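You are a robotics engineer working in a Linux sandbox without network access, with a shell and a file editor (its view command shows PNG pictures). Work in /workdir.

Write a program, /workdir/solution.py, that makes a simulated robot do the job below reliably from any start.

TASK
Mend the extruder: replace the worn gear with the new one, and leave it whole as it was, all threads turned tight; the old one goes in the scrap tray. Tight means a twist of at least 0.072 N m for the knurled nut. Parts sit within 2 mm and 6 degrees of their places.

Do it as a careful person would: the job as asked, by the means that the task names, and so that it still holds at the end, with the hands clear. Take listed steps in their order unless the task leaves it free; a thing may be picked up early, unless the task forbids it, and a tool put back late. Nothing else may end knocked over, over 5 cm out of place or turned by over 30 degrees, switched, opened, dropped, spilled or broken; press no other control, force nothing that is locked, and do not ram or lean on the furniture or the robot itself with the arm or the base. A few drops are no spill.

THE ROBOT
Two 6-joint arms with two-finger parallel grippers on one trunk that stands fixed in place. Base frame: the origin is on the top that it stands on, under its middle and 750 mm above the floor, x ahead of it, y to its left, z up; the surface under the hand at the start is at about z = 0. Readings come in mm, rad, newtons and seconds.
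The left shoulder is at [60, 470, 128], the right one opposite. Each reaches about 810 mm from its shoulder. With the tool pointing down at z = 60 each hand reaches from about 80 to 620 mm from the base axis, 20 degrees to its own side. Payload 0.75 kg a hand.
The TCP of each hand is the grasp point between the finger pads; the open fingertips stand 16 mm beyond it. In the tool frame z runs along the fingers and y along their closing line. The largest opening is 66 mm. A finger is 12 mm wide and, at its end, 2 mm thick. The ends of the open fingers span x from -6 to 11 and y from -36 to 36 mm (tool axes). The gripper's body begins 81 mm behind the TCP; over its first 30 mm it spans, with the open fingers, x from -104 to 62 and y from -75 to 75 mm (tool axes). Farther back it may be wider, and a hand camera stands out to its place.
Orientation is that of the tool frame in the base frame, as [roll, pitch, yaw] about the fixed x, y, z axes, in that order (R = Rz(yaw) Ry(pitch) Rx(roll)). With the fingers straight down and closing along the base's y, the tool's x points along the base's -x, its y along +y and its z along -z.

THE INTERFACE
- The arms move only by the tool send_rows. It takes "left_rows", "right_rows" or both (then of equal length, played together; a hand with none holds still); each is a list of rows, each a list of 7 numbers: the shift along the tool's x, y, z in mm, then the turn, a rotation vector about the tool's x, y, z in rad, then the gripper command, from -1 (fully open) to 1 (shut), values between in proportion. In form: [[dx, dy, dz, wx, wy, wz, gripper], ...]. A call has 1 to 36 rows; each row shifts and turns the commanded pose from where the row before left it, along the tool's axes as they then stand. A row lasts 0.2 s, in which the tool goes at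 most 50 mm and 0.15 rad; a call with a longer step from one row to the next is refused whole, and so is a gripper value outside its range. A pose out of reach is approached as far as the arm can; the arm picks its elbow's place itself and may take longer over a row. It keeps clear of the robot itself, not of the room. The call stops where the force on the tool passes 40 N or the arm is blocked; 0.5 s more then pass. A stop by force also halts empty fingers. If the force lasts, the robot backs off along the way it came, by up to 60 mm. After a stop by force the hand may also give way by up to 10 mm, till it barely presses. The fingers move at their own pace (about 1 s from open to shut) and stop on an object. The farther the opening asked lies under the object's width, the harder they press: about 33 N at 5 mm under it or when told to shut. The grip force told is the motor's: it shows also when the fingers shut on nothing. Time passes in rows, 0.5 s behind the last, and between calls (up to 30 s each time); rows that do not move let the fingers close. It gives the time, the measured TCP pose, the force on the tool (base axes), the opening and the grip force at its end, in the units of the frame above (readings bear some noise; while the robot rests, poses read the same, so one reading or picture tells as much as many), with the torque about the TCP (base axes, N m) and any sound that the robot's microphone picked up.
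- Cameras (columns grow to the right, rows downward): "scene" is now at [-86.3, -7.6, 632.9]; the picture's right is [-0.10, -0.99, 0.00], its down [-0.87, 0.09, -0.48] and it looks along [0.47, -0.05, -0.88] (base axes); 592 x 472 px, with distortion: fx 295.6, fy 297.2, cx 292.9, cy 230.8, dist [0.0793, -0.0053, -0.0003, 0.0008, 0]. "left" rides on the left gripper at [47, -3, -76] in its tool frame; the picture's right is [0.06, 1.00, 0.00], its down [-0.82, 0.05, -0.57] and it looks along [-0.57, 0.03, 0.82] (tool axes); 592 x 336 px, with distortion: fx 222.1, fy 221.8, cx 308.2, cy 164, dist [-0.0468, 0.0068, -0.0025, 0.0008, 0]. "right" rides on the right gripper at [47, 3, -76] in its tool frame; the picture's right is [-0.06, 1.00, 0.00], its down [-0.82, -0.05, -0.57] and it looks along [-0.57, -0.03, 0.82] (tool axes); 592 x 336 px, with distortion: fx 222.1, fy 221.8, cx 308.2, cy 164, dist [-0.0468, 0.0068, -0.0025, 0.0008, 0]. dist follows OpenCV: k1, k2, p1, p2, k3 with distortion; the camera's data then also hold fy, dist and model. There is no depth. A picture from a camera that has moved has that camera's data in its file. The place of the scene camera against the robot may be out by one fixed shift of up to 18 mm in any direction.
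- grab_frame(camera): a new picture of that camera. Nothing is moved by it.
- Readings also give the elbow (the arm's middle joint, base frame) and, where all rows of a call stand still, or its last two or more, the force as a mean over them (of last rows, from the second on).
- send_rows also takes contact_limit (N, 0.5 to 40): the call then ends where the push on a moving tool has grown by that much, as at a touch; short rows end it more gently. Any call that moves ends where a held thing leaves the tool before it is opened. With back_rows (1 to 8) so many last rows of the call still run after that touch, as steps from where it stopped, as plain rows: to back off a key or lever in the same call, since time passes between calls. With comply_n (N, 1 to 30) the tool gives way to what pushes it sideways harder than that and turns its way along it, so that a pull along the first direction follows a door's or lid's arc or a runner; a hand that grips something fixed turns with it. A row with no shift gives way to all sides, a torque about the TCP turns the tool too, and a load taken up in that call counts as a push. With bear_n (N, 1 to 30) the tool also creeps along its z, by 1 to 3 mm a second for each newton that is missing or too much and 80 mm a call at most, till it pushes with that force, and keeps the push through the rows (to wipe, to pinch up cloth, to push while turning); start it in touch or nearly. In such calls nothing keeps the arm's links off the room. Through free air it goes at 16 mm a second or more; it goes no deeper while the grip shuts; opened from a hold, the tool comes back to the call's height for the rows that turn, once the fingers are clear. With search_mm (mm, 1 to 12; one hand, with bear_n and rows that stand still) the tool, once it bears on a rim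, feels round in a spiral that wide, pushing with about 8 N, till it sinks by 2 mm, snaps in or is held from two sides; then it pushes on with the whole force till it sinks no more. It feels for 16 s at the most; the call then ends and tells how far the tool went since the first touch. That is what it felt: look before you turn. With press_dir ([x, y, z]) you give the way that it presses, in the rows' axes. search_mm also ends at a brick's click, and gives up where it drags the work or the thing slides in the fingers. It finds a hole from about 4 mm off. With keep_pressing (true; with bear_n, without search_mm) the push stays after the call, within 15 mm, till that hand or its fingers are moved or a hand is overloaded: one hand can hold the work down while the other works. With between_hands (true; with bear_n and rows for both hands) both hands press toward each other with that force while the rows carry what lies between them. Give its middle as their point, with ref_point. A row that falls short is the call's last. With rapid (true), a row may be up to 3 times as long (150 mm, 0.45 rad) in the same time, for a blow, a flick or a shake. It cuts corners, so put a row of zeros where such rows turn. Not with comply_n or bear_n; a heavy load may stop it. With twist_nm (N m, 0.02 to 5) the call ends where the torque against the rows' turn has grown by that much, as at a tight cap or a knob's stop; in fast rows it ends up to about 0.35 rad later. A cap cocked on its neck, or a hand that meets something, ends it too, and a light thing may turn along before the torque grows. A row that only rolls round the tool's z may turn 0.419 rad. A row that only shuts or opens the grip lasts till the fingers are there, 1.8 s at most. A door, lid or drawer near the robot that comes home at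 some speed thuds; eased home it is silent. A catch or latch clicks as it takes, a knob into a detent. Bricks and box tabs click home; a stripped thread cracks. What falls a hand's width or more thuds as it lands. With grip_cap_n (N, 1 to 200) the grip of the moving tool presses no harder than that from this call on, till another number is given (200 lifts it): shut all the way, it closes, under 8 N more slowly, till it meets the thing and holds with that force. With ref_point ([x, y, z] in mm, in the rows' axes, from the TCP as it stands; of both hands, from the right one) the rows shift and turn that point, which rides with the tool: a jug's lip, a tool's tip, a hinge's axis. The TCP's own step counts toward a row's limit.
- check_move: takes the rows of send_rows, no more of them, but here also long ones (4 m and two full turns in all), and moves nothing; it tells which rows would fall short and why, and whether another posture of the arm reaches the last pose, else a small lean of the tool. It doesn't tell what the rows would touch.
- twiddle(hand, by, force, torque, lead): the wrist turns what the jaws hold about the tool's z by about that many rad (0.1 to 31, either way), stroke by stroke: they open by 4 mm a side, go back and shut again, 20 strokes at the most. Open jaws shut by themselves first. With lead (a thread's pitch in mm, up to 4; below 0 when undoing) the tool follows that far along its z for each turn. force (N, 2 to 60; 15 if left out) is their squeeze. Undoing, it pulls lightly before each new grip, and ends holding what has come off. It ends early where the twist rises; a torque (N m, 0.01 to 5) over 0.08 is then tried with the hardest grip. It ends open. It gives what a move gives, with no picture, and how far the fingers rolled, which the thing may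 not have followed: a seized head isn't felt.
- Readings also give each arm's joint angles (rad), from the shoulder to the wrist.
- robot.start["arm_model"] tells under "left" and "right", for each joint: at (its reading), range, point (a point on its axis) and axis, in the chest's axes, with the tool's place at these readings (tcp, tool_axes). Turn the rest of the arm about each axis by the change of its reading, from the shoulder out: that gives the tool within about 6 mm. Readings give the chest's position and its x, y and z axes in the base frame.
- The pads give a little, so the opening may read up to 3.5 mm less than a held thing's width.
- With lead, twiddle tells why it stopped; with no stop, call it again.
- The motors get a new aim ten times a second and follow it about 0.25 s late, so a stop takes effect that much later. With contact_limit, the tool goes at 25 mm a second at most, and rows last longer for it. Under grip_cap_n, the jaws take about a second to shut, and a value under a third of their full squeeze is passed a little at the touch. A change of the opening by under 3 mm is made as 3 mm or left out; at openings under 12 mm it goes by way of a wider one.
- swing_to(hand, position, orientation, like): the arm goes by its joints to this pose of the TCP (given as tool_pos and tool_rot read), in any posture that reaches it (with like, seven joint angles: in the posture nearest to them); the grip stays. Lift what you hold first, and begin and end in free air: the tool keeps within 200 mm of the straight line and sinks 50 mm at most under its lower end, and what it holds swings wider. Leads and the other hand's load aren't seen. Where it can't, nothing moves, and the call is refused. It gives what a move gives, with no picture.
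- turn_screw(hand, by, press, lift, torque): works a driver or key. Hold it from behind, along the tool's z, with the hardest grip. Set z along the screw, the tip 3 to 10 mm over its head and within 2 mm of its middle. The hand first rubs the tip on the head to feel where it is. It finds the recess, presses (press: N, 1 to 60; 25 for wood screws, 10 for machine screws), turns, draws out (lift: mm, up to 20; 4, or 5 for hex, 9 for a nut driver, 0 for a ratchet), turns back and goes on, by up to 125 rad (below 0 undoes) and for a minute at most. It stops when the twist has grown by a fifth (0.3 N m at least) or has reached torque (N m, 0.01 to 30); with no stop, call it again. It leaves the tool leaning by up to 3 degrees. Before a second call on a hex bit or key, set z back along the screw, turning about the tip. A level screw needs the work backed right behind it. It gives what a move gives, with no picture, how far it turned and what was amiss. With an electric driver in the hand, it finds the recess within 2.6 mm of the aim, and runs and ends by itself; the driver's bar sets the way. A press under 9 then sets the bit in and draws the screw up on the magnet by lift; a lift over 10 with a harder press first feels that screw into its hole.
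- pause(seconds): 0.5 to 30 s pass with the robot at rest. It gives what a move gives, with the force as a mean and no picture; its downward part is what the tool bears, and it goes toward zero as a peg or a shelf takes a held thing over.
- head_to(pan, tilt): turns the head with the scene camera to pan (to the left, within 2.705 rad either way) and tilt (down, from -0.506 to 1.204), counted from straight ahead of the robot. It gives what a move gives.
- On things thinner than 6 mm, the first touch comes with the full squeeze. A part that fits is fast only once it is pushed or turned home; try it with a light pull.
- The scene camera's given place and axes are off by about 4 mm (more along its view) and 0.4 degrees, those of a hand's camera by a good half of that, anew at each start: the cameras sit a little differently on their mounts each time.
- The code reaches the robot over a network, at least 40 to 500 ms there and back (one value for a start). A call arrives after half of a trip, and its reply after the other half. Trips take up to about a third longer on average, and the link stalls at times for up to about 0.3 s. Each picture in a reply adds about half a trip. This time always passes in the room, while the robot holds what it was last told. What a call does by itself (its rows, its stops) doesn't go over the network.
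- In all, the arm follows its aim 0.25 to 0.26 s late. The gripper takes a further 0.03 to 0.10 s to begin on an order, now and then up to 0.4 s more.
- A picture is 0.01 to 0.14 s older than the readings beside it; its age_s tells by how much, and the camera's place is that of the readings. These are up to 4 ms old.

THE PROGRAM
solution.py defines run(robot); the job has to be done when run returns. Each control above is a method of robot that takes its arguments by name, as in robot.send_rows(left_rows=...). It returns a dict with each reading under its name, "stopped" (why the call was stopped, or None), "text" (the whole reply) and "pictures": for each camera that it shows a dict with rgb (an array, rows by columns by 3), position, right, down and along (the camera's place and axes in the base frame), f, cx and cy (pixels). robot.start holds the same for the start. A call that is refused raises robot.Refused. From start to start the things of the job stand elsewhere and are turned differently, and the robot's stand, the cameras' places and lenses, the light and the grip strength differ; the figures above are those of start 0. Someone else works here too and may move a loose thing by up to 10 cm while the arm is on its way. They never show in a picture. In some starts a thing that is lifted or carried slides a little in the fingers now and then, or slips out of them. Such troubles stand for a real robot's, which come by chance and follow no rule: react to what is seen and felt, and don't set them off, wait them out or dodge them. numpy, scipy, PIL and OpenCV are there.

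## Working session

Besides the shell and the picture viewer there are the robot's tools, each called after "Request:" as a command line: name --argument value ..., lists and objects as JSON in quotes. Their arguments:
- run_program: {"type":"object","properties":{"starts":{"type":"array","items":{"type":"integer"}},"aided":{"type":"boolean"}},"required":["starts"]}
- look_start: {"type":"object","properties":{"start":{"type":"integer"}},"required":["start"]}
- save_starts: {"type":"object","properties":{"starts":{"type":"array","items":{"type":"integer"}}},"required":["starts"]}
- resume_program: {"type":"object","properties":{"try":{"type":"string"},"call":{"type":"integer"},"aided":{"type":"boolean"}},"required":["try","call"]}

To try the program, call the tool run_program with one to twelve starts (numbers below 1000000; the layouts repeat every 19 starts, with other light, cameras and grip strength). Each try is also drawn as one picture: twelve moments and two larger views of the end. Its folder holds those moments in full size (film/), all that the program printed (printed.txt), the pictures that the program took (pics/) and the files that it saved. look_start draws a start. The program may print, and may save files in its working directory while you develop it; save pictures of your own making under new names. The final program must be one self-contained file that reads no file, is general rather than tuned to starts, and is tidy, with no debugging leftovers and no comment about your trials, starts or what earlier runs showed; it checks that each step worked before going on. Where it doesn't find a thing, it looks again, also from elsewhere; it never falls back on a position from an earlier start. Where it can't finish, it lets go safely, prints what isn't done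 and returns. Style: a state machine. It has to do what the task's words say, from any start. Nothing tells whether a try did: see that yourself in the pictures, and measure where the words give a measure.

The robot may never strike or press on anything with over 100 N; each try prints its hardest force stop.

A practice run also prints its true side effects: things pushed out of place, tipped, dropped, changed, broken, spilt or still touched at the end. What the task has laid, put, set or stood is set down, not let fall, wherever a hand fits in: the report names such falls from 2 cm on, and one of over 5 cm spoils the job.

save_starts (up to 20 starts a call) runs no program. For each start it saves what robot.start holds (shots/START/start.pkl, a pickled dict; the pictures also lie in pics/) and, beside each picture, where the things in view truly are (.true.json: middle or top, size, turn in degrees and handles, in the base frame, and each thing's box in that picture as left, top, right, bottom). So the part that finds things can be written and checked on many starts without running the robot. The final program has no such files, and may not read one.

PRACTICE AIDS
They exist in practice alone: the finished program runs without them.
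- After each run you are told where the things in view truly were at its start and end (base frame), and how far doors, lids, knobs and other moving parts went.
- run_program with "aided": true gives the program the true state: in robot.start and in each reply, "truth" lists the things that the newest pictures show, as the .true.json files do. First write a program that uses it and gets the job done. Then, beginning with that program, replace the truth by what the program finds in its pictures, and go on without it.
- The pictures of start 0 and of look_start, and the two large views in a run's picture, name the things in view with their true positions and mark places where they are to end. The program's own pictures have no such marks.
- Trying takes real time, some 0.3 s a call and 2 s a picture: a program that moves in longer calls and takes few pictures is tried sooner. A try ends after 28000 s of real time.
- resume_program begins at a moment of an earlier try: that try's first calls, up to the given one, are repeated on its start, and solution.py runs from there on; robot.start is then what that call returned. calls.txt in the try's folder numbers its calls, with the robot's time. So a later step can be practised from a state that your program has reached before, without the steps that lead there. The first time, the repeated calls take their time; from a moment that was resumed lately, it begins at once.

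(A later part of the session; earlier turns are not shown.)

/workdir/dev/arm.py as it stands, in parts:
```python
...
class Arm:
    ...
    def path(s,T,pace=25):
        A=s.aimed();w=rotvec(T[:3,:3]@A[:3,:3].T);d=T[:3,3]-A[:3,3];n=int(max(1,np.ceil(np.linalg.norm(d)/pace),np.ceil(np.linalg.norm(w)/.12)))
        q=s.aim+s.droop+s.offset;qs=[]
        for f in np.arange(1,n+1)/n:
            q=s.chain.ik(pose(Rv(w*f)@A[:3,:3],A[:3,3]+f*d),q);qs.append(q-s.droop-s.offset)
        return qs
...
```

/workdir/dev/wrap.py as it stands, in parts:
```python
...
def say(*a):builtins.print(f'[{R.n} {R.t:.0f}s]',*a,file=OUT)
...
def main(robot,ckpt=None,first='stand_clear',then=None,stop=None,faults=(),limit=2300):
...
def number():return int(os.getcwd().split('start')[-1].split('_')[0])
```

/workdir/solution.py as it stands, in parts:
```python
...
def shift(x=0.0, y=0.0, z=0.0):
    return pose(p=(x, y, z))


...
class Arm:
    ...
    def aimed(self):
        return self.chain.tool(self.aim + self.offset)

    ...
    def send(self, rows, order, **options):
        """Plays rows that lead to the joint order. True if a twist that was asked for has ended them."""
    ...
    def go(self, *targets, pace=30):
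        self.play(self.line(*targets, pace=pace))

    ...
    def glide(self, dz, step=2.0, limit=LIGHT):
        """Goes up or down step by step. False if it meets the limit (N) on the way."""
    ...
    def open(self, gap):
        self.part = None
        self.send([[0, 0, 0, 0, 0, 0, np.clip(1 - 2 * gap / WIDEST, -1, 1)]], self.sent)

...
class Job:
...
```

Request:
run_program --starts '[151,155]' --aided true

```text
start 151: the program ran to its end; ended at 1359 s after 986 calls; force stops 0; side effects: none; picture: runs/062_start151/film.png
truly, at the start (base frame, mm): extruder middle [130.0, -176.0, 46.0], turned -102.0 degrees; extruder cover middle [130.0, -176.0, 77.0], turned -102.0 degrees; new gear middle [203.0, 55.0, 13.0], turned -94.0 degrees; knurled nut middle [118.0, -158.0, 89.0], turned -102.0 degrees; knurled nut middle [142.0, -195.0, 89.0], turned -102.0 degrees; scrap top [198.0, 183.0, 4.0], turned -72.0 degrees; leaflet middle [376.0, -215.0, 169.0], turned -90.0 degrees; soldering iron middle [325.0, -440.0, 39.0], turned -90.0 degrees; cell charger test button middle [330.0, 440.0, 25.0], slid to -0.0 (shut 0.0, open 3.0); cell charger middle [400.0, 440.0, 17.0], turned -90.0 degrees; soldering iron cord middle [306.0, -378.0, 6.0]; iron rest middle [300.0, -440.0, 24.0], turned -90.0 degrees; bench power supply volts dial middle [399.0, 272.0, 75.0], turned to 0.0 degrees (shut 0.0, open 180.0); reflow hot plate start button middle [252.0, 575.0, 28.0], slid to -0.0 (shut 0.0, open 3.0); bench power supply power switch middle [403.0, 290.0, 28.0], turned to -7.0 degrees (shut -7.0, open 7.0); rough bracket middle [220.0, 520.0, 21.0], turned -90.0 degrees
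truly, at the end (base frame, mm): extruder middle [129.0, -177.0, 46.0], turned -103.0 degrees; extruder cover middle [129.0, -177.0, 77.0], turned -103.0 degrees; knurled nut middle [118.0, -158.0, 89.0], turned -34.0 degrees; knurled nut middle [141.0, -196.0, 89.0], turned -34.0 degrees; worn gear middle [197.0, 184.0, 13.0], turned -129.0 degrees; scrap top [198.0, 183.0, 4.0], turned -72.0 degrees; battery cell middle [220.0, 325.0, 9.0], turned 0.0 degrees; battery cell middle [210.0, 290.0, 9.0], turned 0.0 degrees; soldering iron middle [325.0, -440.0, 39.0], turned -90.0 degrees; pasted board middle [225.0, 400.0, 6.0], turned -86.0 degrees; leaflet middle [376.0, -215.0, 169.0], turned -90.0 degrees; soldering iron cord middle [306.0, -378.0, 6.0]; test fan middle [319.0, 240.0, 42.0], turned to 0.0 degrees (shut 0.0, open 360.0); iron rest middle [300.0, -440.0, 24.0], turned -90.0 degrees; cell charger test button middle [330.0, 440.0, 25.0], slid to -0.0 (shut 0.0, open 3.0); bench power supply volts dial middle [399.0, 272.0, 75.0], turned to 0.0 degrees (shut 0.0, open 180.0)
truly, parts that move: cell charger test button slides from 0 (shut) to 3 (open) mm: -0 at the start, -0 to -0 on the way, -0 at the end; bench power supply volts dial turns from 0 (shut) to 180 (open) degrees: 0 at the start, 0 to 0 on the way, 0 at the end; reflow hot plate start button slides from 0 (shut) to 3 (open) mm: -0 at the start, -0 to -0 on the way, -0 at the end; bench power supply power switch turns from -7 (shut) to 7 (open) degrees: -7 at the start, -7 to -7 on the way, -7 at the end; test fan turns from 0 (shut) to 360 (open) degrees: 0 at the start, 0 to 0 on the way, 0 at the end; bench power supply output button slides from 0 (shut) to 3 (open) mm: -0 at the start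, -0 to -0 on the way, -0 at the end; insert press knob slides from 0 (shut) to 75 (open) mm: -0 at the start, -0 to -0 on the way, -0 at the end; fume extractor power switch turns from -7 (shut) to 7 (open) degrees: -7 at the start, -7 to -7 on the way, -7 at the end
Trouble in scrap_gear: the worn gear is not where it was

start 155: the program ran to its end; ended at 1536 s after 1132 calls; force stops 0; side effects: none; picture: runs/062_start155/film.png
truly, at the start (base frame, mm): extruder middle [251.0, -205.0, 46.0], turned -88.0 degrees; extruder cover middle [251.0, -205.0, 77.0], turned -88.0 degrees; new gear middle [210.0, 122.0, 13.0], turned -82.0 degrees; knurled nut middle [235.0, -190.0, 89.0], turned -88.0 degrees; knurled nut middle [267.0, -220.0, 89.0], turned -88.0 degrees; worn gear middle [251.0, -205.0, 63.0], turned -88.0 degrees; scrap top [206.0, 264.0, 4.0], turned -73.0 degrees; insert press knob middle [416.0, 130.0, 230.0], slid to -0.0 (shut 0.0, open 75.0); leaflet middle [376.0, -115.0, 169.0], turned -90.0 degrees; spares tray middle [218.0, 68.0, 5.0], turned -82.0 degrees; soldering iron middle [325.0, -340.0, 39.0], turned -90.0 degrees; soldering station power switch middle [457.0, -322.0, 68.0], turned to -7.0 degrees (shut -7.0, open 7.0); iron rest middle [300.0, -340.0, 24.0], turned -90.0 degrees; soldering iron cord middle [306.0, -278.0, 6.0]; tip cleaner middle [440.0, -450.0, 20.0], turned -90.0 degrees; bench power supply output button middle [405.0, 298.0, 85.0], slid to -0.0 (shut 0.0, open 3.0)
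truly, at the end (base frame, mm): extruder middle [250.0, -210.0, 46.0], turned -91.0 degrees; extruder cover middle [250.0, -210.0, 77.0], turned -90.0 degrees; knurled nut middle [235.0, -194.0, 89.0], turned -42.0 degrees; knurled nut middle [266.0, -226.0, 89.0], turned -85.0 degrees; worn gear middle [206.0, 263.0, 13.0], turned -104.0 degrees; scrap top [206.0, 264.0, 4.0], turned -73.0 degrees; soldering iron middle [325.0, -340.0, 39.0], turned -90.0 degrees; battery cell middle [210.0, 390.0, 9.0], turned 0.0 degrees; test fan middle [319.0, 340.0, 42.0], turned to 0.0 degrees (shut 0.0, open 360.0); scrap tray middle [206.0, 264.0, 10.0], turned -73.0 degrees; battery cell middle [220.0, 425.0, 9.0], turned 0.0 degrees; iron rest middle [300.0, -340.0, 24.0], turned -90.0 degrees; soldering iron cord middle [306.0, -278.0, 6.0]; bench power supply volts dial middle [399.0, 372.0, 75.0], turned to 0.0 degrees (shut 0.0, open 180.0); bench power supply output button middle [405.0, 298.0, 85.0], slid to -0.0 (shut 0.0, open 3.0); pasted board middle [225.0, 500.0, 6.0], turned -86.0 degrees
truly, parts that move: insert press knob slides from 0 (shut) to 75 (open) mm: -0 at the start, -0 to -0 on the way, -0 at the end; soldering station power switch turns from -7 (shut) to 7 (open) degrees: -7 at the start, -7 to -7 on the way, -7 at the end; bench power supply output button slides from 0 (shut) to 3 (open) mm: -0 at the start, -0 to -0 on the way, -0 at the end; test fan turns from 0 (shut) to 360 (open) degrees: 0 at the start, 0 to 0 on the way, 0 at the end; bench power supply volts dial turns from 0 (shut) to 180 (open) degrees: 0 at the start, 0 to 0 on the way, 0 at the end; bench power supply power switch turns from -7 (shut) to 7 (open) degrees: -7 at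 the start, -7 to -7 on the way, -7 at the end; heat insert press power switch turns from -7 (shut) to 7 (open) degrees: -7 at the start, -7 to -7 on the way, -7 at the end; fume extractor power switch turns from -7 (shut) to 7 (open) degrees: -7 at the start, -7 to -7 on the way, -7 at the end
```

```bash
cd /workdir; cat > tmp/harness2.py <<'EOF'
import sys,os;sys.path.insert(0,'/workdir/dev')
import wrap as W
F={151:(('drop',2,1,0.45,0),),144:(('drop',2,1,0.4,0),)}
def run(robot):
    n=W.number()
    if n not in F:
        draw=W.Job.draw_off;done=[]
        def d(s,part,*a):
            if part is s.cover and not done:
                done.append(1);arm=s.right;arm.glide(9,1.5);arm.open(part.width+14);W.say('INJECTED release on studs')
                arm.go(W.shift(z=40)@arm.aimed());arm.part=part;arm.hold=W.shift(z=30)@arm.hold;arm.send([[0,0,0,0,0,0,1]],arm.sent)
            return draw(s,part,*a)
        W.Job.draw_off=d
    W.main(robot, faults=F.get(n,()), stop='take_off_gear')
EOF
cp tmp/harness2.py solution.py
```

```text
(no output)
```

Request:
run_program --starts '[151,144,155]' --aided true

```text
start 151: the program ran to its end; ended at 514 s after 352 calls; force stops 0; side effects: none; picture: runs/063_start151/film.png
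truly, at the start (base frame, mm): extruder middle [130.0, -176.0, 46.0], turned -102.0 degrees; extruder cover middle [130.0, -176.0, 77.0], turned -102.0 degrees; new gear middle [203.0, 55.0, 13.0], turned -94.0 degrees; knurled nut middle [118.0, -158.0, 89.0], turned -102.0 degrees; knurled nut middle [142.0, -195.0, 89.0], turned -102.0 degrees; scrap top [198.0, 183.0, 4.0], turned -72.0 degrees; leaflet middle [376.0, -215.0, 169.0], turned -90.0 degrees; soldering iron middle [325.0, -440.0, 39.0], turned -90.0 degrees; cell charger test button middle [330.0, 440.0, 25.0], slid to -0.0 (shut 0.0, open 3.0); cell charger middle [400.0, 440.0, 17.0], turned -90.0 degrees; soldering iron cord middle [306.0, -378.0, 6.0]; iron rest middle [300.0, -440.0, 24.0], turned -90.0 degrees; bench power supply volts dial middle [399.0, 272.0, 75.0], turned to 0.0 degrees (shut 0.0, open 180.0); reflow hot plate start button middle [252.0, 575.0, 28.0], slid to -0.0 (shut 0.0, open 3.0); bench power supply power switch middle [403.0, 290.0, 28.0], turned to -7.0 degrees (shut -7.0, open 7.0); rough bracket middle [220.0, 520.0, 21.0], turned -90.0 degrees
truly, at the end (base frame, mm): extruder middle [129.0, -177.0, 46.0], turned -132.0 degrees; extruder cover middle [165.0, -94.0, 12.0], turned -145.0 degrees; new gear middle [203.0, 55.0, 13.0], turned -94.0 degrees; knurled nut middle [195.0, -288.0, 7.0], turned 25.0 degrees; knurled nut middle [27.0, -251.0, 7.0], turned -64.0 degrees; worn gear middle [129.0, -177.0, 63.0], turned -132.0 degrees; scrap top [198.0, 183.0, 4.0], turned -72.0 degrees; spares tray middle [199.0, 0.0, 5.0], turned -94.0 degrees; battery cell middle [220.0, 325.0, 9.0], turned 0.0 degrees; battery cell middle [210.0, 290.0, 9.0], turned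 0.0 degrees; pasted board middle [225.0, 400.0, 6.0], turned -86.0 degrees; test fan middle [319.0, 240.0, 42.0], turned to 0.0 degrees (shut 0.0, open 360.0); scrap tray middle [198.0, 183.0, 10.0], turned -72.0 degrees; cell charger test button middle [330.0, 440.0, 25.0], slid to -0.0 (shut 0.0, open 3.0); bench power supply volts dial middle [399.0, 272.0, 75.0], turned to 0.0 degrees (shut 0.0, open 180.0); leaflet middle [376.0, -215.0, 169.0], turned -90.0 degrees
truly, parts that move: cell charger test button slides from 0 (shut) to 3 (open) mm: -0 at the start, -0 to -0 on the way, -0 at the end; bench power supply volts dial turns from 0 (shut) to 180 (open) degrees: 0 at the start, 0 to 0 on the way, 0 at the end; reflow hot plate start button slides from 0 (shut) to 3 (open) mm: -0 at the start, -0 to -0 on the way, -0 at the end; bench power supply power switch turns from -7 (shut) to 7 (open) degrees: -7 at the start, -7 to -7 on the way, -7 at the end; test fan turns from 0 (shut) to 360 (open) degrees: 0 at the start, 0 to 0 on the way, 0 at the end; bench power supply output button slides from 0 (shut) to 3 (open) mm: -0 at the start, -0 to -0 on the way, -0 at the end; insert press knob slides from 0 (shut) to 75 (open) mm: -0 at the start, -0 to -0 on the way, -0 at the end; fume extractor power switch turns from -7 (shut) to 7 (open) degrees: -7 at the start, -7 to -7 on the way, -7 at the end

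start 144: the program ran to its end; ended at 622 s after 383 calls; force stops 0; side effects: none; picture: runs/063_start144/film.png
truly, at the start (base frame, mm): extruder middle [149.0, -182.0, 46.0], turned -64.0 degrees; extruder cover middle [149.0, -182.0, 77.0], turned -64.0 degrees; new gear middle [221.0, 47.0, 13.0], turned -88.0 degrees; knurled nut middle [128.0, -175.0, 89.0], turned -64.0 degrees; knurled nut middle [170.0, -189.0, 89.0], turned -64.0 degrees; scrap top [187.0, 200.0, 4.0], turned -100.0 degrees; cell charger test button middle [330.0, 440.0, 25.0], slid to -0.0 (shut 0.0, open 3.0); cell charger middle [400.0, 440.0, 17.0], turned -90.0 degrees; bench power supply volts dial middle [399.0, 272.0, 75.0], turned to 0.0 degrees (shut 0.0, open 180.0); bench power supply power switch middle [403.0, 290.0, 28.0], turned to -7.0 degrees (shut -7.0, open 7.0); rough bracket middle [220.0, 520.0, 21.0], turned -90.0 degrees; pasted board middle [225.0, 400.0, 6.0], turned -86.0 degrees; test fan middle [319.0, 240.0, 42.0], turned to 0.0 degrees (shut 0.0, open 360.0); bench power supply output button middle [405.0, 198.0, 85.0], slid to -0.0 (shut 0.0, open 3.0); battery cell middle [220.0, 325.0, 9.0], turned 0.0 degrees; leaflet middle [376.0, -215.0, 169.0], turned -90.0 degrees
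truly, at the end (base frame, mm): extruder middle [149.0, -181.0, 46.0], turned -130.0 degrees; extruder cover middle [66.0, -130.0, 5.0], turned 172.0 degrees; new gear middle [227.0, -19.0, 13.0], turned -92.0 degrees; knurled nut middle [191.0, -302.0, 7.0], turned 33.0 degrees; knurled nut middle [32.0, -225.0, 7.0], turned -33.0 degrees; worn gear middle [149.0, -181.0, 63.0], turned -130.0 degrees; scrap top [187.0, 200.0, 4.0], turned -100.0 degrees; battery cell middle [220.0, 325.0, 9.0], turned 0.0 degrees; battery cell middle [210.0, 290.0, 9.0], turned 0.0 degrees; spares tray middle [222.0, -9.0, 5.0], turned -88.0 degrees; pasted board middle [225.0, 400.0, 6.0], turned -86.0 degrees; test fan middle [319.0, 240.0, 42.0], turned to 0.0 degrees (shut 0.0, open 360.0); scrap tray middle [187.0, 200.0, 10.0], turned -100.0 degrees; bench power supply volts dial middle [399.0, 272.0, 75.0], turned to 0.0 degrees (shut 0.0, open 180.0); rough bracket middle [220.0, 520.0, 21.0], turned -90.0 degrees; bench power supply power switch middle [403.0, 290.0, 28.0], turned to -7.0 degrees (shut -7.0, open 7.0)
truly, parts that move: cell charger test button slides from 0 (shut) to 3 (open) mm: -0 at the start, -0 to -0 on the way, -0 at the end; bench power supply volts dial turns from 0 (shut) to 180 (open) degrees: 0 at the start, 0 to 0 on the way, 0 at the end; bench power supply power switch turns from -7 (shut) to 7 (open) degrees: -7 at the start, -7 to -7 on the way, -7 at the end; test fan turns from 0 (shut) to 360 (open) degrees: 0 at the start, 0 to 0 on the way, 0 at the end; bench power supply output button slides from 0 (shut) to 3 (open) mm: -0 at the start, -0 to -0 on the way, -0 at the end; insert press knob slides from 0 (shut) to 75 (open) mm: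 -0 at the start, -0 to -0 on the way, -0 at the end

start 155: the program ran to its end; ended at 656 s after 471 calls; force stops 0; side effects: none; picture: runs/063_start155/film.png
truly, at the start (base frame, mm): extruder middle [251.0, -205.0, 46.0], turned -88.0 degrees; extruder cover middle [251.0, -205.0, 77.0], turned -88.0 degrees; new gear middle [210.0, 122.0, 13.0], turned -82.0 degrees; knurled nut middle [235.0, -190.0, 89.0], turned -88.0 degrees; knurled nut middle [267.0, -220.0, 89.0], turned -88.0 degrees; worn gear middle [251.0, -205.0, 63.0], turned -88.0 degrees; scrap top [206.0, 264.0, 4.0], turned -73.0 degrees; insert press knob middle [416.0, 130.0, 230.0], slid to -0.0 (shut 0.0, open 75.0); leaflet middle [376.0, -115.0, 169.0], turned -90.0 degrees; spares tray middle [218.0, 68.0, 5.0], turned -82.0 degrees; soldering iron middle [325.0, -340.0, 39.0], turned -90.0 degrees; soldering station power switch middle [457.0, -322.0, 68.0], turned to -7.0 degrees (shut -7.0, open 7.0); iron rest middle [300.0, -340.0, 24.0], turned -90.0 degrees; soldering iron cord middle [306.0, -278.0, 6.0]; tip cleaner middle [440.0, -450.0, 20.0], turned -90.0 degrees; bench power supply output button middle [405.0, 298.0, 85.0], slid to -0.0 (shut 0.0, open 3.0)
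truly, at the end (base frame, mm): extruder middle [253.0, -205.0, 46.0], turned -90.0 degrees; extruder cover middle [125.0, -187.0, 5.0], turned -105.0 degrees; new gear middle [210.0, 122.0, 13.0], turned -82.0 degrees; knurled nut middle [134.0, -251.0, 7.0], turned -56.0 degrees; knurled nut middle [188.0, -101.0, 7.0], turned -29.0 degrees; worn gear middle [253.0, -205.0, 63.0], turned -90.0 degrees; scrap top [206.0, 264.0, 4.0], turned -73.0 degrees; battery cell middle [210.0, 390.0, 9.0], turned 0.0 degrees; test fan middle [319.0, 340.0, 42.0], turned to 0.0 degrees (shut 0.0, open 360.0); scrap tray middle [206.0, 264.0, 10.0], turned -73.0 degrees; battery cell middle [220.0, 425.0, 9.0], turned 0.0 degrees; soldering iron cord middle [306.0, -278.0, 6.0]; soldering iron middle [325.0, -340.0, 39.0], turned -90.0 degrees; bench power supply volts dial middle [399.0, 372.0, 75.0], turned to 0.0 degrees (shut 0.0, open 180.0); iron rest middle [300.0, -340.0, 24.0], turned -90.0 degrees; bench power supply output button middle [405.0, 298.0, 85.0], slid to -0.0 (shut 0.0, open 3.0)
truly, parts that move: insert press knob slides from 0 (shut) to 75 (open) mm: -0 at the start, -0 to -0 on the way, -0 at the end; soldering station power switch turns from -7 (shut) to 7 (open) degrees: -7 at the start, -7 to -7 on the way, -7 at the end; bench power supply output button slides from 0 (shut) to 3 (open) mm: -0 at the start, -0 to -0 on the way, -0 at the end; test fan turns from 0 (shut) to 360 (open) degrees: 0 at the start, 0 to 0 on the way, 0 at the end; bench power supply volts dial turns from 0 (shut) to 180 (open) degrees: 0 at the start, 0 to 0 on the way, 0 at the end; bench power supply power switch turns from -7 (shut) to 7 (open) degrees: -7 at the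 start, -7 to -7 on the way, -7 at the end; heat insert press power switch turns from -7 (shut) to 7 (open) degrees: -7 at the start, -7 to -7 on the way, -7 at the end
```

```bash
cd /workdir; cp tmp/solution_062.py solution.py; for s in 151 144 155; do echo == $s; sed -n '/STATE take_off_cover/,$p' runs/063_start$s/say.txt | grep -E "STATE|INJECTED|Trouble|lift|lies|put|Not done|Traceback" | cut -c1-230; done
```

```text
== 151
[296 432s] STATE take_off_cover [('extruder', [128.0, -178.0, 46.0], -99.0, 0), ('extruder cover', [128.0, -178.0, 77.0], -99.0, 0), ('new gear', [203.0, 55.0, 13.0], -94.0, 0), ('knurled nut', [195.0, -288.0, 7.0], 25.0, 0), ('kn
[321 466s] INJECTED drop cover [161.67 -92.89 113.25]
[323 468s]   lies [('extruder cover', [165.0, -94.0, 12.0], -145.0, 15)]
[324 470s] Trouble in take_off_cover: the cover has slipped out
[324 470s] STATE recover [('extruder', [129.0, -177.0, 46.0], -132.0, 0), ('extruder cover', [165.0, -94.0, 12.0], -145.0, 15), ('new gear', [203.0, 55.0, 13.0], -94.0, 0), ('knurled nut', [195.0, -288.0, 7.0], 25.0, 0), ('knurled
[336 485s] STATE search [('extruder', [129.0, -177.0, 46.0], -132.0, 0), ('extruder cover', [165.0, -94.0, 12.0], -145.0, 15), ('new gear', [203.0, 55.0, 13.0], -94.0, 0), ('knurled nut', [195.0, -288.0, 7.0], 25.0, 0), ('knurled 
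[352 514s] STATE take_off_gear [('extruder', [129.0, -177.0, 46.0], -132.0, 0), ('extruder cover', [165.0, -94.0, 12.0], -145.0, 15), ('new gear', [203.0, 55.0, 13.0], -94.0, 0), ('knurled nut', [195.0, -288.0, 7.0], 25.0, 0), ('k
[352 514s] Not done: cut
== 144
[313 505s] STATE take_off_cover [('extruder', [149.0, -182.0, 46.0], -67.0, 0), ('extruder cover', [149.0, -182.0, 77.0], -67.0, 0), ('new gear', [227.0, -19.0, 13.0], -92.0, 0), ('knurled nut', [191.0, -302.0, 7.0], 33.0, 0), ('k
[341 548s] INJECTED drop cover [ 101.19 -167.7   135.01]
[343 550s]   lies [('extruder cover', [66.0, -130.0, 5.0], 172.0, 180)]
[344 552s] Trouble in take_off_cover: the cover has slipped out
[344 552s] STATE recover [('extruder', [149.0, -181.0, 46.0], -130.0, 0), ('extruder cover', [66.0, -130.0, 5.0], 172.0, 180), ('new gear', [227.0, -19.0, 13.0], -92.0, 0), ('knurled nut', [191.0, -302.0, 7.0], 33.0, 0), ('knurled
[356 566s] STATE search [('extruder', [149.0, -181.0, 46.0], -130.0, 0), ('extruder cover', [66.0, -130.0, 5.0], 172.0, 180), ('new gear', [227.0, -19.0, 13.0], -92.0, 0), ('knurled nut', [191.0, -302.0, 7.0], 33.0, 0), ('knurled 
[366 587s]  lift cover None [(0.25, array([-0.36,  0.01, -3.75]))]
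[383 622s] STATE take_off_gear [('extruder', [149.0, -181.0, 46.0], -130.0, 0), ('extruder cover', [66.0, -130.0, 5.0], 172.0, 180), ('new gear', [227.0, -19.0, 13.0], -92.0, 0), ('knurled nut', [191.0, -302.0, 7.0], 33.0, 0), ('k
[383 622s] Not done: cut
== 155
[399 556s] STATE take_off_cover [('extruder', [253.0, -205.0, 46.0], -90.0, 0), ('extruder cover', [253.0, -205.0, 77.0], -90.0, 0), ('new gear', [210.0, 122.0, 13.0], -82.0, 0), ('knurled nut', [134.0, -251.0, 7.0], -56.0, 0), ('
[418 584s] INJECTED release on studs
[420 587s] Trouble in take_off_cover: the cover has slipped out
[420 587s] STATE recover [('extruder', [253.0, -205.0, 46.0], -90.0, 0), ('extruder cover', [253.0, -205.0, 78.0], -91.0, 1), ('new gear', [210.0, 122.0, 13.0], -82.0, 0), ('knurled nut', [134.0, -251.0, 7.0], -56.0, 0), ('knurled
[430 600s] STATE search [('extruder', [253.0, -205.0, 46.0], -90.0, 0), ('extruder cover', [253.0, -205.0, 78.0], -91.0, 1), ('new gear', [210.0, 122.0, 13.0], -82.0, 0), ('knurled nut', [134.0, -251.0, 7.0], -56.0, 0), ('knurled 
[434 607s]  lift cover -0.32259061499330244 [(0.66, array([-0.01, -0.12, -0.32]))]
[434 607s] STATE take_off_cover [('extruder', [253.0, -205.0, 46.0], -90.0, 0), ('extruder cover', [253.0, -205.0, 78.0], -91.0, 1), ('new gear', [210.0, 122.0, 13.0], -82.0, 0), ('knurled nut', [134.0, -251.0, 7.0], -56.0, 0), ('
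[471 656s]  put [ 120.   -185.29   68.89] [ 0.03  0.   -1.  ] [('extruder cover', [125.0, -187.0, 5.0], -105.0, 0), ('new gear', [210.0, 122.0, 13.0], -82.0, 0), ('knurled nut', [134.0, -251.0, 7.0], -56.0, 0), ('knurled nut', [18
[471 656s] STATE take_off_gear [('extruder', [253.0, -205.0, 46.0], -90.0, 0), ('extruder cover', [125.0, -187.0, 5.0], -105.0, 0), ('new gear', [210.0, 122.0, 13.0], -82.0, 0), ('knurled nut', [134.0, -251.0, 7.0], -56.0, 0), ('k
[471 656s] Not done: cut
```

```bash
cd /workdir; ls runs/063_start151/*.pkl; cat > tmp/harness3.py <<'EOF'
import sys,os;sys.path.insert(0,'/workdir/dev')
import wrap as W
def run(robot):
    W.main(robot, ckpt='063_start151/ck_352_take_off_gear.pkl', first='take_off_gear', stop='fit_nut')
EOF
cp tmp/harness3.py solution.py
```

```text
runs/063_start151/calls.pkl
runs/063_start151/ck_0_stand_clear.pkl
runs/063_start151/ck_179_take_off_nut.pkl
runs/063_start151/ck_296_take_off_cover.pkl
runs/063_start151/ck_30_measure_tray.pkl
runs/063_start151/ck_324_recover.pkl
runs/063_start151/ck_336_search.pkl
runs/063_start151/ck_352_end.pkl
runs/063_start151/ck_352_take_off_gear.pkl
runs/063_start151/ck_4_locate.pkl
runs/063_start151/ck_56_search.pkl
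runs/063_start151/ck_67_take_off_nut.pkl
runs/063_start151/ck_6_measure.pkl
runs/063_start151/log.pkl
```

Request:
resume_program --try "063_start151" --call 352 --aided true

```text
start 151: the program ran to its end; ended at 1037 s after 430 calls; force stops 0; side effects: none; picture: runs/064_start151/film.png
truly, at the start (base frame, mm): extruder middle [130.0, -176.0, 46.0], turned -102.0 degrees; extruder cover middle [130.0, -176.0, 77.0], turned -102.0 degrees; new gear middle [203.0, 55.0, 13.0], turned -94.0 degrees; knurled nut middle [118.0, -158.0, 89.0], turned -102.0 degrees; knurled nut middle [142.0, -195.0, 89.0], turned -102.0 degrees; scrap top [198.0, 183.0, 4.0], turned -72.0 degrees; leaflet middle [376.0, -215.0, 169.0], turned -90.0 degrees; soldering iron middle [325.0, -440.0, 39.0], turned -90.0 degrees; cell charger test button middle [330.0, 440.0, 25.0], slid to -0.0 (shut 0.0, open 3.0); cell charger middle [400.0, 440.0, 17.0], turned -90.0 degrees; soldering iron cord middle [306.0, -378.0, 6.0]; iron rest middle [300.0, -440.0, 24.0], turned -90.0 degrees; bench power supply volts dial middle [399.0, 272.0, 75.0], turned to 0.0 degrees (shut 0.0, open 180.0); reflow hot plate start button middle [252.0, 575.0, 28.0], slid to -0.0 (shut 0.0, open 3.0); bench power supply power switch middle [403.0, 290.0, 28.0], turned to -7.0 degrees (shut -7.0, open 7.0); rough bracket middle [220.0, 520.0, 21.0], turned -90.0 degrees
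truly, at the end (base frame, mm): extruder middle [132.0, -173.0, 46.0], turned -99.0 degrees; extruder cover middle [132.0, -173.0, 78.0], turned -97.0 degrees; knurled nut middle [27.0, -251.0, 7.0], turned -64.0 degrees; worn gear middle [198.0, 183.0, 13.0], turned -129.0 degrees; scrap top [199.0, 183.0, 4.0], turned -72.0 degrees; battery cell middle [220.0, 325.0, 9.0], turned 0.0 degrees; battery cell middle [210.0, 290.0, 9.0], turned 0.0 degrees; pasted board middle [225.0, 400.0, 6.0], turned -86.0 degrees; test fan middle [319.0, 240.0, 42.0], turned to 0.0 degrees (shut 0.0, open 360.0); spares tray middle [200.0, -1.0, 5.0], turned -93.0 degrees; cell charger test button middle [330.0, 440.0, 25.0], slid to -0.0 (shut 0.0, open 3.0); bench power supply volts dial middle [399.0, 272.0, 75.0], turned to 0.0 degrees (shut 0.0, open 180.0); leaflet middle [376.0, -215.0, 169.0], turned -90.0 degrees; scrap tray middle [199.0, 183.0, 10.0], turned -72.0 degrees; rough bracket middle [220.0, 520.0, 21.0], turned -90.0 degrees; bench power supply power switch middle [403.0, 290.0, 28.0], turned to -7.0 degrees (shut -7.0, open 7.0)
truly, parts that move: cell charger test button slides from 0 (shut) to 3 (open) mm: -0 at the start, -0 to -0 on the way, -0 at the end; bench power supply volts dial turns from 0 (shut) to 180 (open) degrees: 0 at the start, 0 to 0 on the way, 0 at the end; reflow hot plate start button slides from 0 (shut) to 3 (open) mm: -0 at the start, -0 to -0 on the way, -0 at the end; bench power supply power switch turns from -7 (shut) to 7 (open) degrees: -7 at the start, -7 to -7 on the way, -7 at the end; test fan turns from 0 (shut) to 360 (open) degrees: 0 at the start, 0 to 0 on the way, 0 at the end; bench power supply output button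 slides from 0 (shut) to 3 (open) mm: -0 at the start, -0 to -0 on the way, -0 at the end; insert press knob slides from 0 (shut) to 75 (open) mm: -0 at the start, -0 to -0 on the way, -0 at the end
```

```bash
cd /workdir; cp tmp/solution_062.py solution.py; sed -n '/STATE fit_cover/,$p' runs/064_start151/say.txt | grep -vE "settle|glance|  load" | cut -c1-210 | head -50
```

```text
[558 764s] STATE fit_cover [('extruder', [129.0, -177.0, 46.0], -132.0, 0), ('extruder cover', [165.0, -94.0, 12.0], -144.0, 15), ('new gear', [129.0, -177.0, 63.0], -75.0, 0), ('knurled nut', [195.0, -288.0, 7
[562 768s]  spot v11 3 cover [159.38 -94.93  13.45] [-0. -0.  1.] 1.03
[562 768s]  grip [162.3  -92.83  25.31] z [ 0.  0. -1.] (42, 60) ease -11 righting [-0.  0.] [('extruder cover', [165.0, -94.0, 12.0], -144.0, 15)]
[573 782s]  glide -9 False lag [-0.   -1.31  0.55] z 24.4 Fz [0.3, 1.7, 1.5, 1.0, 7.9]
[575 785s]  shut 41.3
[578 788s]  glide 9 True lag [-0.22 -1.21 -0.07] z 33.3 Fz [-3.5, -1.8, -2.4]
[582 793s]  hold v12 0.39 [ 2.66 -0.01 15.41] [ -0.35   0.28 180.  ]
[586 798s]  hold v13 0.41 [ 2.66 -0.01 15.41] [ -0.35   0.28 180.  ]
[601 814s]  glide -11 False lag [ 0.54 -1.11  2.08] z 103.6 Fz [2.1, 2.4, 3.2, 5.4, 6.1, 6.9, 8.4]
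[606 818s]  hold v14 0.45 [ 2.66 -0.01 15.41] [ -0.35   0.28 180.  ]
[618 832s]  glide -11 False lag [ 0.72 -0.17  0.61] z 104.4 Fz [1.8, 0.6, 3.3, 5.4, 7.2]
[622 835s]  hold v15 0.46 [ 1.97 -0.02 15.9 ] [ -4.81   0.19 179.8 ]
[637 851s]  glide -11 False lag [0.94 0.5  0.04] z 102.1 Fz [4.4, 2.2, 2.7, 1.4, 2.5, 3.3, 7.1]
[642 856s]  hold v16 0.44 [ 1.9  -0.05 15.95] [ -5.1    0.12 179.69]
[655 868s]  glide -11 False lag [-0.03 -0.58  2.08] z 102.1 Fz [1.7, 1.5, 1.9, 0.6, 1.5, 1.5, 4.0, 6.6, 10.1]
[659 872s]  hold v17 0.42 [ 1.94 -0.07 15.96] [ -5.05   0.06 179.58]
[665 880s]  glide -11 False lag [0.2  0.62 0.88] z 108.9 Fz [8.4]
[670 884s]  hold v18 0.42 [ 1.94 -0.07 15.96] [ -5.05   0.06 179.58]
[681 895s]  glide -11 False lag [-0.    0.82  3.04] z 103.1 Fz [0.6, 4.5, 1.2, 1.2, 1.8, 3.6, 4.5, 6.7, 8.1]
[682 896s] Trouble in fit_cover: the cover does not go on
[682 896s] STATE recover [('extruder', [129.0, -177.0, 46.0], -133.0, 0), ('extruder cover', [129.0, -178.0, 91.0], -132.0, 17), ('new gear', [129.0, -177.0, 63.0], -76.0, 0), ('knurled nut', [195.0, -288.0, 7.
[692 914s]  hold v19 0.4 [ 1.94 -0.07 15.96] [ -5.05   0.06 179.58]
[698 932s]  hold v20 0.39 [ 1.94 -0.07 15.96] [ -5.05   0.06 179.58]
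[702 938s]  glide -24 False lag [ 0.75 -0.24  1.4 ] z 25.2 Fz [10.2]
[707 943s]  put [195.86 -16.72  70.48] [ 0.   -0.06 -1.  ] [('extruder cover', [203.0, -17.0, 9.0], -90.0, 0), ('new gear', [129.0, -177.0, 63.0], -76.0, 0), ('knurled nut', [195.0, -288.0, 7.0], 25.0, 0), ('kn
[707 943s] STATE search [('extruder', [129.0, -177.0, 46.0], -133.0, 0), ('extruder cover', [203.0, -17.0, 9.0], -90.0, 0), ('new gear', [129.0, -177.0, 63.0], -76.0, 0), ('knurled nut', [195.0, -288.0, 7.0], 2
[711 949s]  places [[201, -24], [141, -66], [204, 57], [234, -84], [196, -18], [126, -106], [192, -168], [52, -187], [118, -248], [199, -17], [229, 163], [161, 210]]
[714 954s]  recognise ['v21'] cover (array([197.04, -17.94,   7.25]), array([-0., -0.,  1.]), [np.float64(1.47)])
[723 971s]  recognise ['v22', 'v23', 'v24'] cover (array([197.19, -18.43,   6.75]), array([0., 0., 1.]), [np.float64(1.25), np.float64(1.24), np.float64(1.32)])
[723 971s] STATE fit_cover [('extruder', [129.0, -177.0, 46.0], -133.0, 0), ('extruder cover', [203.0, -17.0, 9.0], -90.0, 0), ('new gear', [129.0, -177.0, 63.0], -76.0, 0), ('knurled nut', [195.0, -288.0, 7.0]
[727 975s]  spot v25 3 cover [197.16 -18.62   6.94] [0. 0. 1.] 1.35
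[727 975s]  grip [193.56 -18.6   18.8 ] z [ 0.  0. -1.] (42, 60) ease 43 righting [-0.  0.] [('extruder cover', [203.0, -17.0, 9.0], -90.0, 0)]
[737 988s]  glide -9 False lag [0.11 0.59 1.91] z 19.2 Fz [0.8, 1.2, 1.1, 6.9, 10.1]
[739 991s]  shut 41.1
[742 994s]  glide 9 True lag [-0.85  0.79  1.48] z 29.7 Fz [-3.3, -2.8, -2.6]
[746 1001s]  hold v26 0.75 [ 4.97  0.14 15.64] [-0.3  -0.66 90.1 ]
[750 1005s]  hold v27 0.71 [ 4.84  0.17 17.55] [-1.63 -1.99 90.05]
[767 1021s]  glide -11 True lag [0.58 0.11 0.18] z 100.0 Fz [1.0, 1.2, 0.9, 0.3, 1.6, 0.9, 1.1, 0.4, 1.0, 0.5, 1.1]
[769 1023s]  shut 41.1
[775 1028s]  glide -22.9 False lag [-0.17  0.    2.39] z 91.0 Fz [2.3, 0.7, 1.1, 1.6, 6.5, 13.8]
[777 1032s]  roll -0.66 lag [1.95 0.74 0.35] J6 -4.6 M -0.22 F [0.2 0.7 0.3] gap 41.3 32.5
[782 1037s] STATE fit_nut [('extruder', [132.0, -173.0, 46.0], -99.0, 0), ('extruder cover', [132.0, -173.0, 78.0], -97.0, 0), ('new gear', [132.0, -173.0, 63.0], -42.0, 0), ('knurled nut', [195.0, -288.0, 7.0]
[782 1037s] Not done: cut
```

```bash
cd /workdir; cmp solution.py dev/job.py && cmp solution.py tmp/solution_062.py && echo "final in place"; grep -nE "open\(['\"]|import (os|sys|pickle)|truth|/workdir" solution.py
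```

```text
final in place
```

Request:
run_program --starts '[160,161,162,163,164,165,166,167,168,169,170,171]'

```text
start 160: the program ran to its end; ended at 1745 s after 973 calls; force stops 0; side effects: none; picture: runs/065_start160/film.png
truly, at the start (base frame, mm): extruder middle [197.0, -157.0, 46.0], turned -124.0 degrees; extruder cover middle [197.0, -157.0, 77.0], turned -124.0 degrees; new gear middle [228.0, 132.0, 13.0], turned -85.0 degrees; knurled nut middle [193.0, -135.0, 89.0], turned -124.0 degrees; knurled nut middle [201.0, -178.0, 89.0], turned -124.0 degrees; scrap top [199.0, 257.0, 4.0], turned -59.0 degrees; bench power supply volts dial middle [399.0, 372.0, 75.0], turned to 0.0 degrees (shut 0.0, open 180.0); bench power supply power switch middle [403.0, 390.0, 28.0], turned to -7.0 degrees (shut -7.0, open 7.0); cell charger test button middle [330.0, 540.0, 25.0], slid to -0.0 (shut 0.0, open 3.0); cell charger middle [400.0, 540.0, 17.0], turned -90.0 degrees; bench power supply output button middle [405.0, 298.0, 85.0], slid to -0.0 (shut 0.0, open 3.0); test fan middle [319.0, 340.0, 42.0], turned to 0.0 degrees (shut 0.0, open 360.0); pasted board middle [225.0, 500.0, 6.0], turned -86.0 degrees; battery cell middle [220.0, 425.0, 9.0], turned 0.0 degrees; battery cell middle [210.0, 390.0, 9.0], turned 0.0 degrees; soldering station power switch middle [457.0, -322.0, 68.0], turned to -7.0 degrees (shut -7.0, open 7.0)
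truly, at the end (base frame, mm): extruder middle [193.0, -161.0, 46.0], turned -122.0 degrees; extruder cover middle [193.0, -161.0, 77.0], turned -122.0 degrees; knurled nut middle [188.0, -139.0, 89.0], turned -159.0 degrees; knurled nut middle [198.0, -182.0, 89.0], turned 67.0 degrees; worn gear middle [200.0, 255.0, 13.0], turned 35.0 degrees; scrap top [199.0, 257.0, 4.0], turned -59.0 degrees; soldering iron middle [325.0, -340.0, 39.0], turned -90.0 degrees; battery cell middle [210.0, 390.0, 9.0], turned 0.0 degrees; test fan middle [319.0, 340.0, 42.0], turned to 0.0 degrees (shut 0.0, open 360.0); scrap tray middle [199.0, 257.0, 10.0], turned -59.0 degrees; iron rest middle [300.0, -340.0, 24.0], turned -90.0 degrees; battery cell middle [220.0, 425.0, 9.0], turned 0.0 degrees; soldering iron cord middle [306.0, -278.0, 6.0]; bench power supply volts dial middle [399.0, 372.0, 75.0], turned to 0.0 degrees (shut 0.0, open 180.0); bench power supply output button middle [405.0, 298.0, 85.0], slid to -0.0 (shut 0.0, open 3.0); pasted board middle [225.0, 500.0, 6.0], turned -86.0 degrees
truly, parts that move: bench power supply volts dial turns from 0 (shut) to 180 (open) degrees: 0 at the start, 0 to 0 on the way, 0 at the end; bench power supply power switch turns from -7 (shut) to 7 (open) degrees: -7 at the start, -7 to -7 on the way, -7 at the end; cell charger test button slides from 0 (shut) to 3 (open) mm: -0 at the start, -0 to -0 on the way, -0 at the end; bench power supply output button slides from 0 (shut) to 3 (open) mm: -0 at the start, -0 to -0 on the way, -0 at the end; test fan turns from 0 (shut) to 360 (open) degrees: 0 at the start, 0 to 0 on the way, 0 at the end; soldering station power switch turns from -7 (shut) to 7 (open) degrees: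 -7 at the start, -7 to -7 on the way, -7 at the end; insert press knob slides from 0 (shut) to 75 (open) mm: -0 at the start, -0 to -0 on the way, -0 at the end; heat insert press power switch turns from -7 (shut) to 7 (open) degrees: -7 at the start, -7 to -7 on the way, -7 at the end

start 161: the program ran to its end; ended at 2109 s after 1327 calls; force stops 0; side effects: none; picture: runs/065_start161/film.png
truly, at the start (base frame, mm): extruder middle [83.0, -139.0, 46.0], turned -95.0 degrees; extruder cover middle [83.0, -139.0, 77.0], turned -95.0 degrees; new gear middle [202.0, 48.0, 13.0], turned -92.0 degrees; knurled nut middle [69.0, -123.0, 89.0], turned -95.0 degrees; knurled nut middle [97.0, -156.0, 89.0], turned -95.0 degrees; scrap top [221.0, 174.0, 4.0], turned -69.0 degrees; soldering iron middle [325.0, -440.0, 39.0], turned -90.0 degrees; leaflet middle [376.0, -215.0, 169.0], turned -90.0 degrees; cell charger test button middle [330.0, 440.0, 25.0], slid to -0.0 (shut 0.0, open 3.0); cell charger middle [400.0, 440.0, 17.0], turned -90.0 degrees; iron rest middle [300.0, -440.0, 24.0], turned -90.0 degrees; soldering iron cord middle [306.0, -378.0, 6.0]; bench power supply volts dial middle [399.0, 272.0, 75.0], turned to 0.0 degrees (shut 0.0, open 180.0); reflow hot plate start button middle [252.0, 575.0, 28.0], slid to -0.0 (shut 0.0, open 3.0); bench power supply power switch middle [403.0, 290.0, 28.0], turned to -7.0 degrees (shut -7.0, open 7.0); rough bracket middle [220.0, 520.0, 21.0], turned -90.0 degrees
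truly, at the end (base frame, mm): extruder middle [74.0, -139.0, 46.0], turned -98.0 degrees; extruder cover middle [74.0, -138.0, 77.0], turned -98.0 degrees; new gear middle [74.0, -139.0, 63.0], turned -57.0 degrees; knurled nut middle [61.0, -121.0, 89.0], turned -69.0 degrees; knurled nut middle [87.0, -156.0, 89.0], turned -138.0 degrees; worn gear middle [221.0, 173.0, 13.0], turned 3.0 degrees; scrap top [221.0, 174.0, 4.0], turned -69.0 degrees; battery cell middle [220.0, 325.0, 9.0], turned 0.0 degrees; battery cell middle [210.0, 290.0, 9.0], turned 0.0 degrees; soldering iron middle [325.0, -440.0, 39.0], turned -90.0 degrees; pasted board middle [225.0, 400.0, 6.0], turned -86.0 degrees; leaflet middle [376.0, -215.0, 169.0], turned -90.0 degrees; soldering iron cord middle [306.0, -378.0, 6.0]; test fan middle [319.0, 240.0, 42.0], turned to 0.0 degrees (shut 0.0, open 360.0); iron rest middle [300.0, -440.0, 24.0], turned -90.0 degrees; cell charger test button middle [330.0, 440.0, 25.0], slid to -0.0 (shut 0.0, open 3.0)
truly, parts that move: cell charger test button slides from 0 (shut) to 3 (open) mm: -0 at the start, -0 to -0 on the way, -0 at the end; bench power supply volts dial turns from 0 (shut) to 180 (open) degrees: 0 at the start, 0 to 0 on the way, 0 at the end; reflow hot plate start button slides from 0 (shut) to 3 (open) mm: -0 at the start, -0 to -0 on the way, -0 at the end; bench power supply power switch turns from -7 (shut) to 7 (open) degrees: -7 at the start, -7 to -7 on the way, -7 at the end; test fan turns from 0 (shut) to 360 (open) degrees: 0 at the start, 0 to 0 on the way, 0 at the end; bench power supply output button slides from 0 (shut) to 3 (open) mm: -0 at the start, -0 to -0 on the way, -0 at the end; insert press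 knob slides from 0 (shut) to 75 (open) mm: -0 at the start, -0 to -0 on the way, -0 at the end
Trouble in take_off_cover: the cover has slipped out
Trouble in scrap_gear: the worn gear has slipped out
Trouble in fit_cover: the cover has slipped out

start 162: the program ran to its end; ended at 1422 s after 945 calls; force stops 0; side effects: none; picture: runs/065_start162/film.png
truly, at the start (base frame, mm): extruder middle [201.0, -214.0, 46.0], turned -81.0 degrees; extruder cover middle [201.0, -214.0, 77.0], turned -81.0 degrees; new gear middle [211.0, 63.0, 13.0], turned -79.0 degrees; knurled nut middle [183.0, -201.0, 89.0], turned -81.0 degrees; knurled nut middle [219.0, -227.0, 89.0], turned -81.0 degrees; scrap top [210.0, 229.0, 4.0], turned -98.0 degrees; cell charger test button middle [330.0, 490.0, 25.0], slid to -0.0 (shut 0.0, open 3.0); cell charger middle [400.0, 490.0, 17.0], turned -90.0 degrees; bench power supply volts dial middle [399.0, 322.0, 75.0], turned to 0.0 degrees (shut 0.0, open 180.0); bench power supply power switch middle [403.0, 340.0, 28.0], turned to -7.0 degrees (shut -7.0, open 7.0); bench power supply output button middle [405.0, 248.0, 85.0], slid to -0.0 (shut 0.0, open 3.0); test fan middle [319.0, 290.0, 42.0], turned to 0.0 degrees (shut 0.0, open 360.0); pasted board middle [225.0, 450.0, 6.0], turned -86.0 degrees; reflow hot plate start button middle [252.0, 625.0, 28.0], slid to -0.0 (shut 0.0, open 3.0); battery cell middle [220.0, 375.0, 9.0], turned 0.0 degrees; rough bracket middle [220.0, 570.0, 21.0], turned -90.0 degrees
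truly, at the end (base frame, mm): extruder middle [200.0, -214.0, 46.0], turned -77.0 degrees; extruder cover middle [200.0, -214.0, 77.0], turned -77.0 degrees; knurled nut middle [181.0, -202.0, 89.0], turned -118.0 degrees; knurled nut middle [219.0, -225.0, 89.0], turned -169.0 degrees; worn gear middle [211.0, 228.0, 13.0], turned -151.0 degrees; scrap top [210.0, 229.0, 4.0], turned -98.0 degrees; soldering iron middle [325.0, -390.0, 39.0], turned -90.0 degrees; battery cell middle [210.0, 340.0, 9.0], turned 0.0 degrees; battery cell middle [220.0, 375.0, 9.0], turned 0.0 degrees; test fan middle [319.0, 290.0, 42.0], turned to 0.0 degrees (shut 0.0, open 360.0); soldering iron cord middle [306.0, -328.0, 6.0]; iron rest middle [300.0, -390.0, 24.0], turned -90.0 degrees; scrap tray middle [210.0, 229.0, 10.0], turned -98.0 degrees; pasted board middle [225.0, 450.0, 6.0], turned -86.0 degrees; leaflet middle [376.0, -165.0, 169.0], turned -90.0 degrees; bench power supply volts dial middle [399.0, 322.0, 75.0], turned to 0.0 degrees (shut 0.0, open 180.0)
truly, parts that move: cell charger test button slides from 0 (shut) to 3 (open) mm: -0 at the start, -0 to -0 on the way, -0 at the end; bench power supply volts dial turns from 0 (shut) to 180 (open) degrees: 0 at the start, 0 to 0 on the way, 0 at the end; bench power supply power switch turns from -7 (shut) to 7 (open) degrees: -7 at the start, -7 to -7 on the way, -7 at the end; bench power supply output button slides from 0 (shut) to 3 (open) mm: -0 at the start, -0 to -0 on the way, -0 at the end; test fan turns from 0 (shut) to 360 (open) degrees: 0 at the start, 0 to 0 on the way, 0 at the end; reflow hot plate start button slides from 0 (shut) to 3 (open) mm: -0 at the start, -0 to -0 on the way, -0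 at the end; insert press knob slides from 0 (shut) to 75 (open) mm: -0 at the start, -0 to -0 on the way, -0 at the end

start 163: the program ran to its end; ended at 1786 s after 1031 calls; force stops 0; side effects: none; picture: runs/065_start163/film.png
truly, at the start (base frame, mm): extruder middle [149.0, -182.0, 46.0], turned -64.0 degrees; extruder cover middle [149.0, -182.0, 77.0], turned -64.0 degrees; new gear middle [221.0, 47.0, 13.0], turned -88.0 degrees; knurled nut middle [128.0, -175.0, 89.0], turned -64.0 degrees; knurled nut middle [170.0, -189.0, 89.0], turned -64.0 degrees; scrap top [187.0, 200.0, 4.0], turned -100.0 degrees; insert press knob middle [416.0, 30.0, 230.0], slid to -0.0 (shut 0.0, open 75.0); leaflet middle [376.0, -215.0, 169.0], turned -90.0 degrees; spares tray middle [222.0, -8.0, 5.0], turned -88.0 degrees; soldering iron middle [325.0, -440.0, 39.0], turned -90.0 degrees; soldering iron cord middle [306.0, -378.0, 6.0]; bench power supply output button middle [405.0, 198.0, 85.0], slid to -0.0 (shut 0.0, open 3.0); iron rest middle [300.0, -440.0, 24.0], turned -90.0 degrees; test fan middle [319.0, 240.0, 42.0], turned to 0.0 degrees (shut 0.0, open 360.0); scrap tray middle [187.0, 200.0, 10.0], turned -100.0 degrees; tip cleaner middle [440.0, -550.0, 20.0], turned -90.0 degrees
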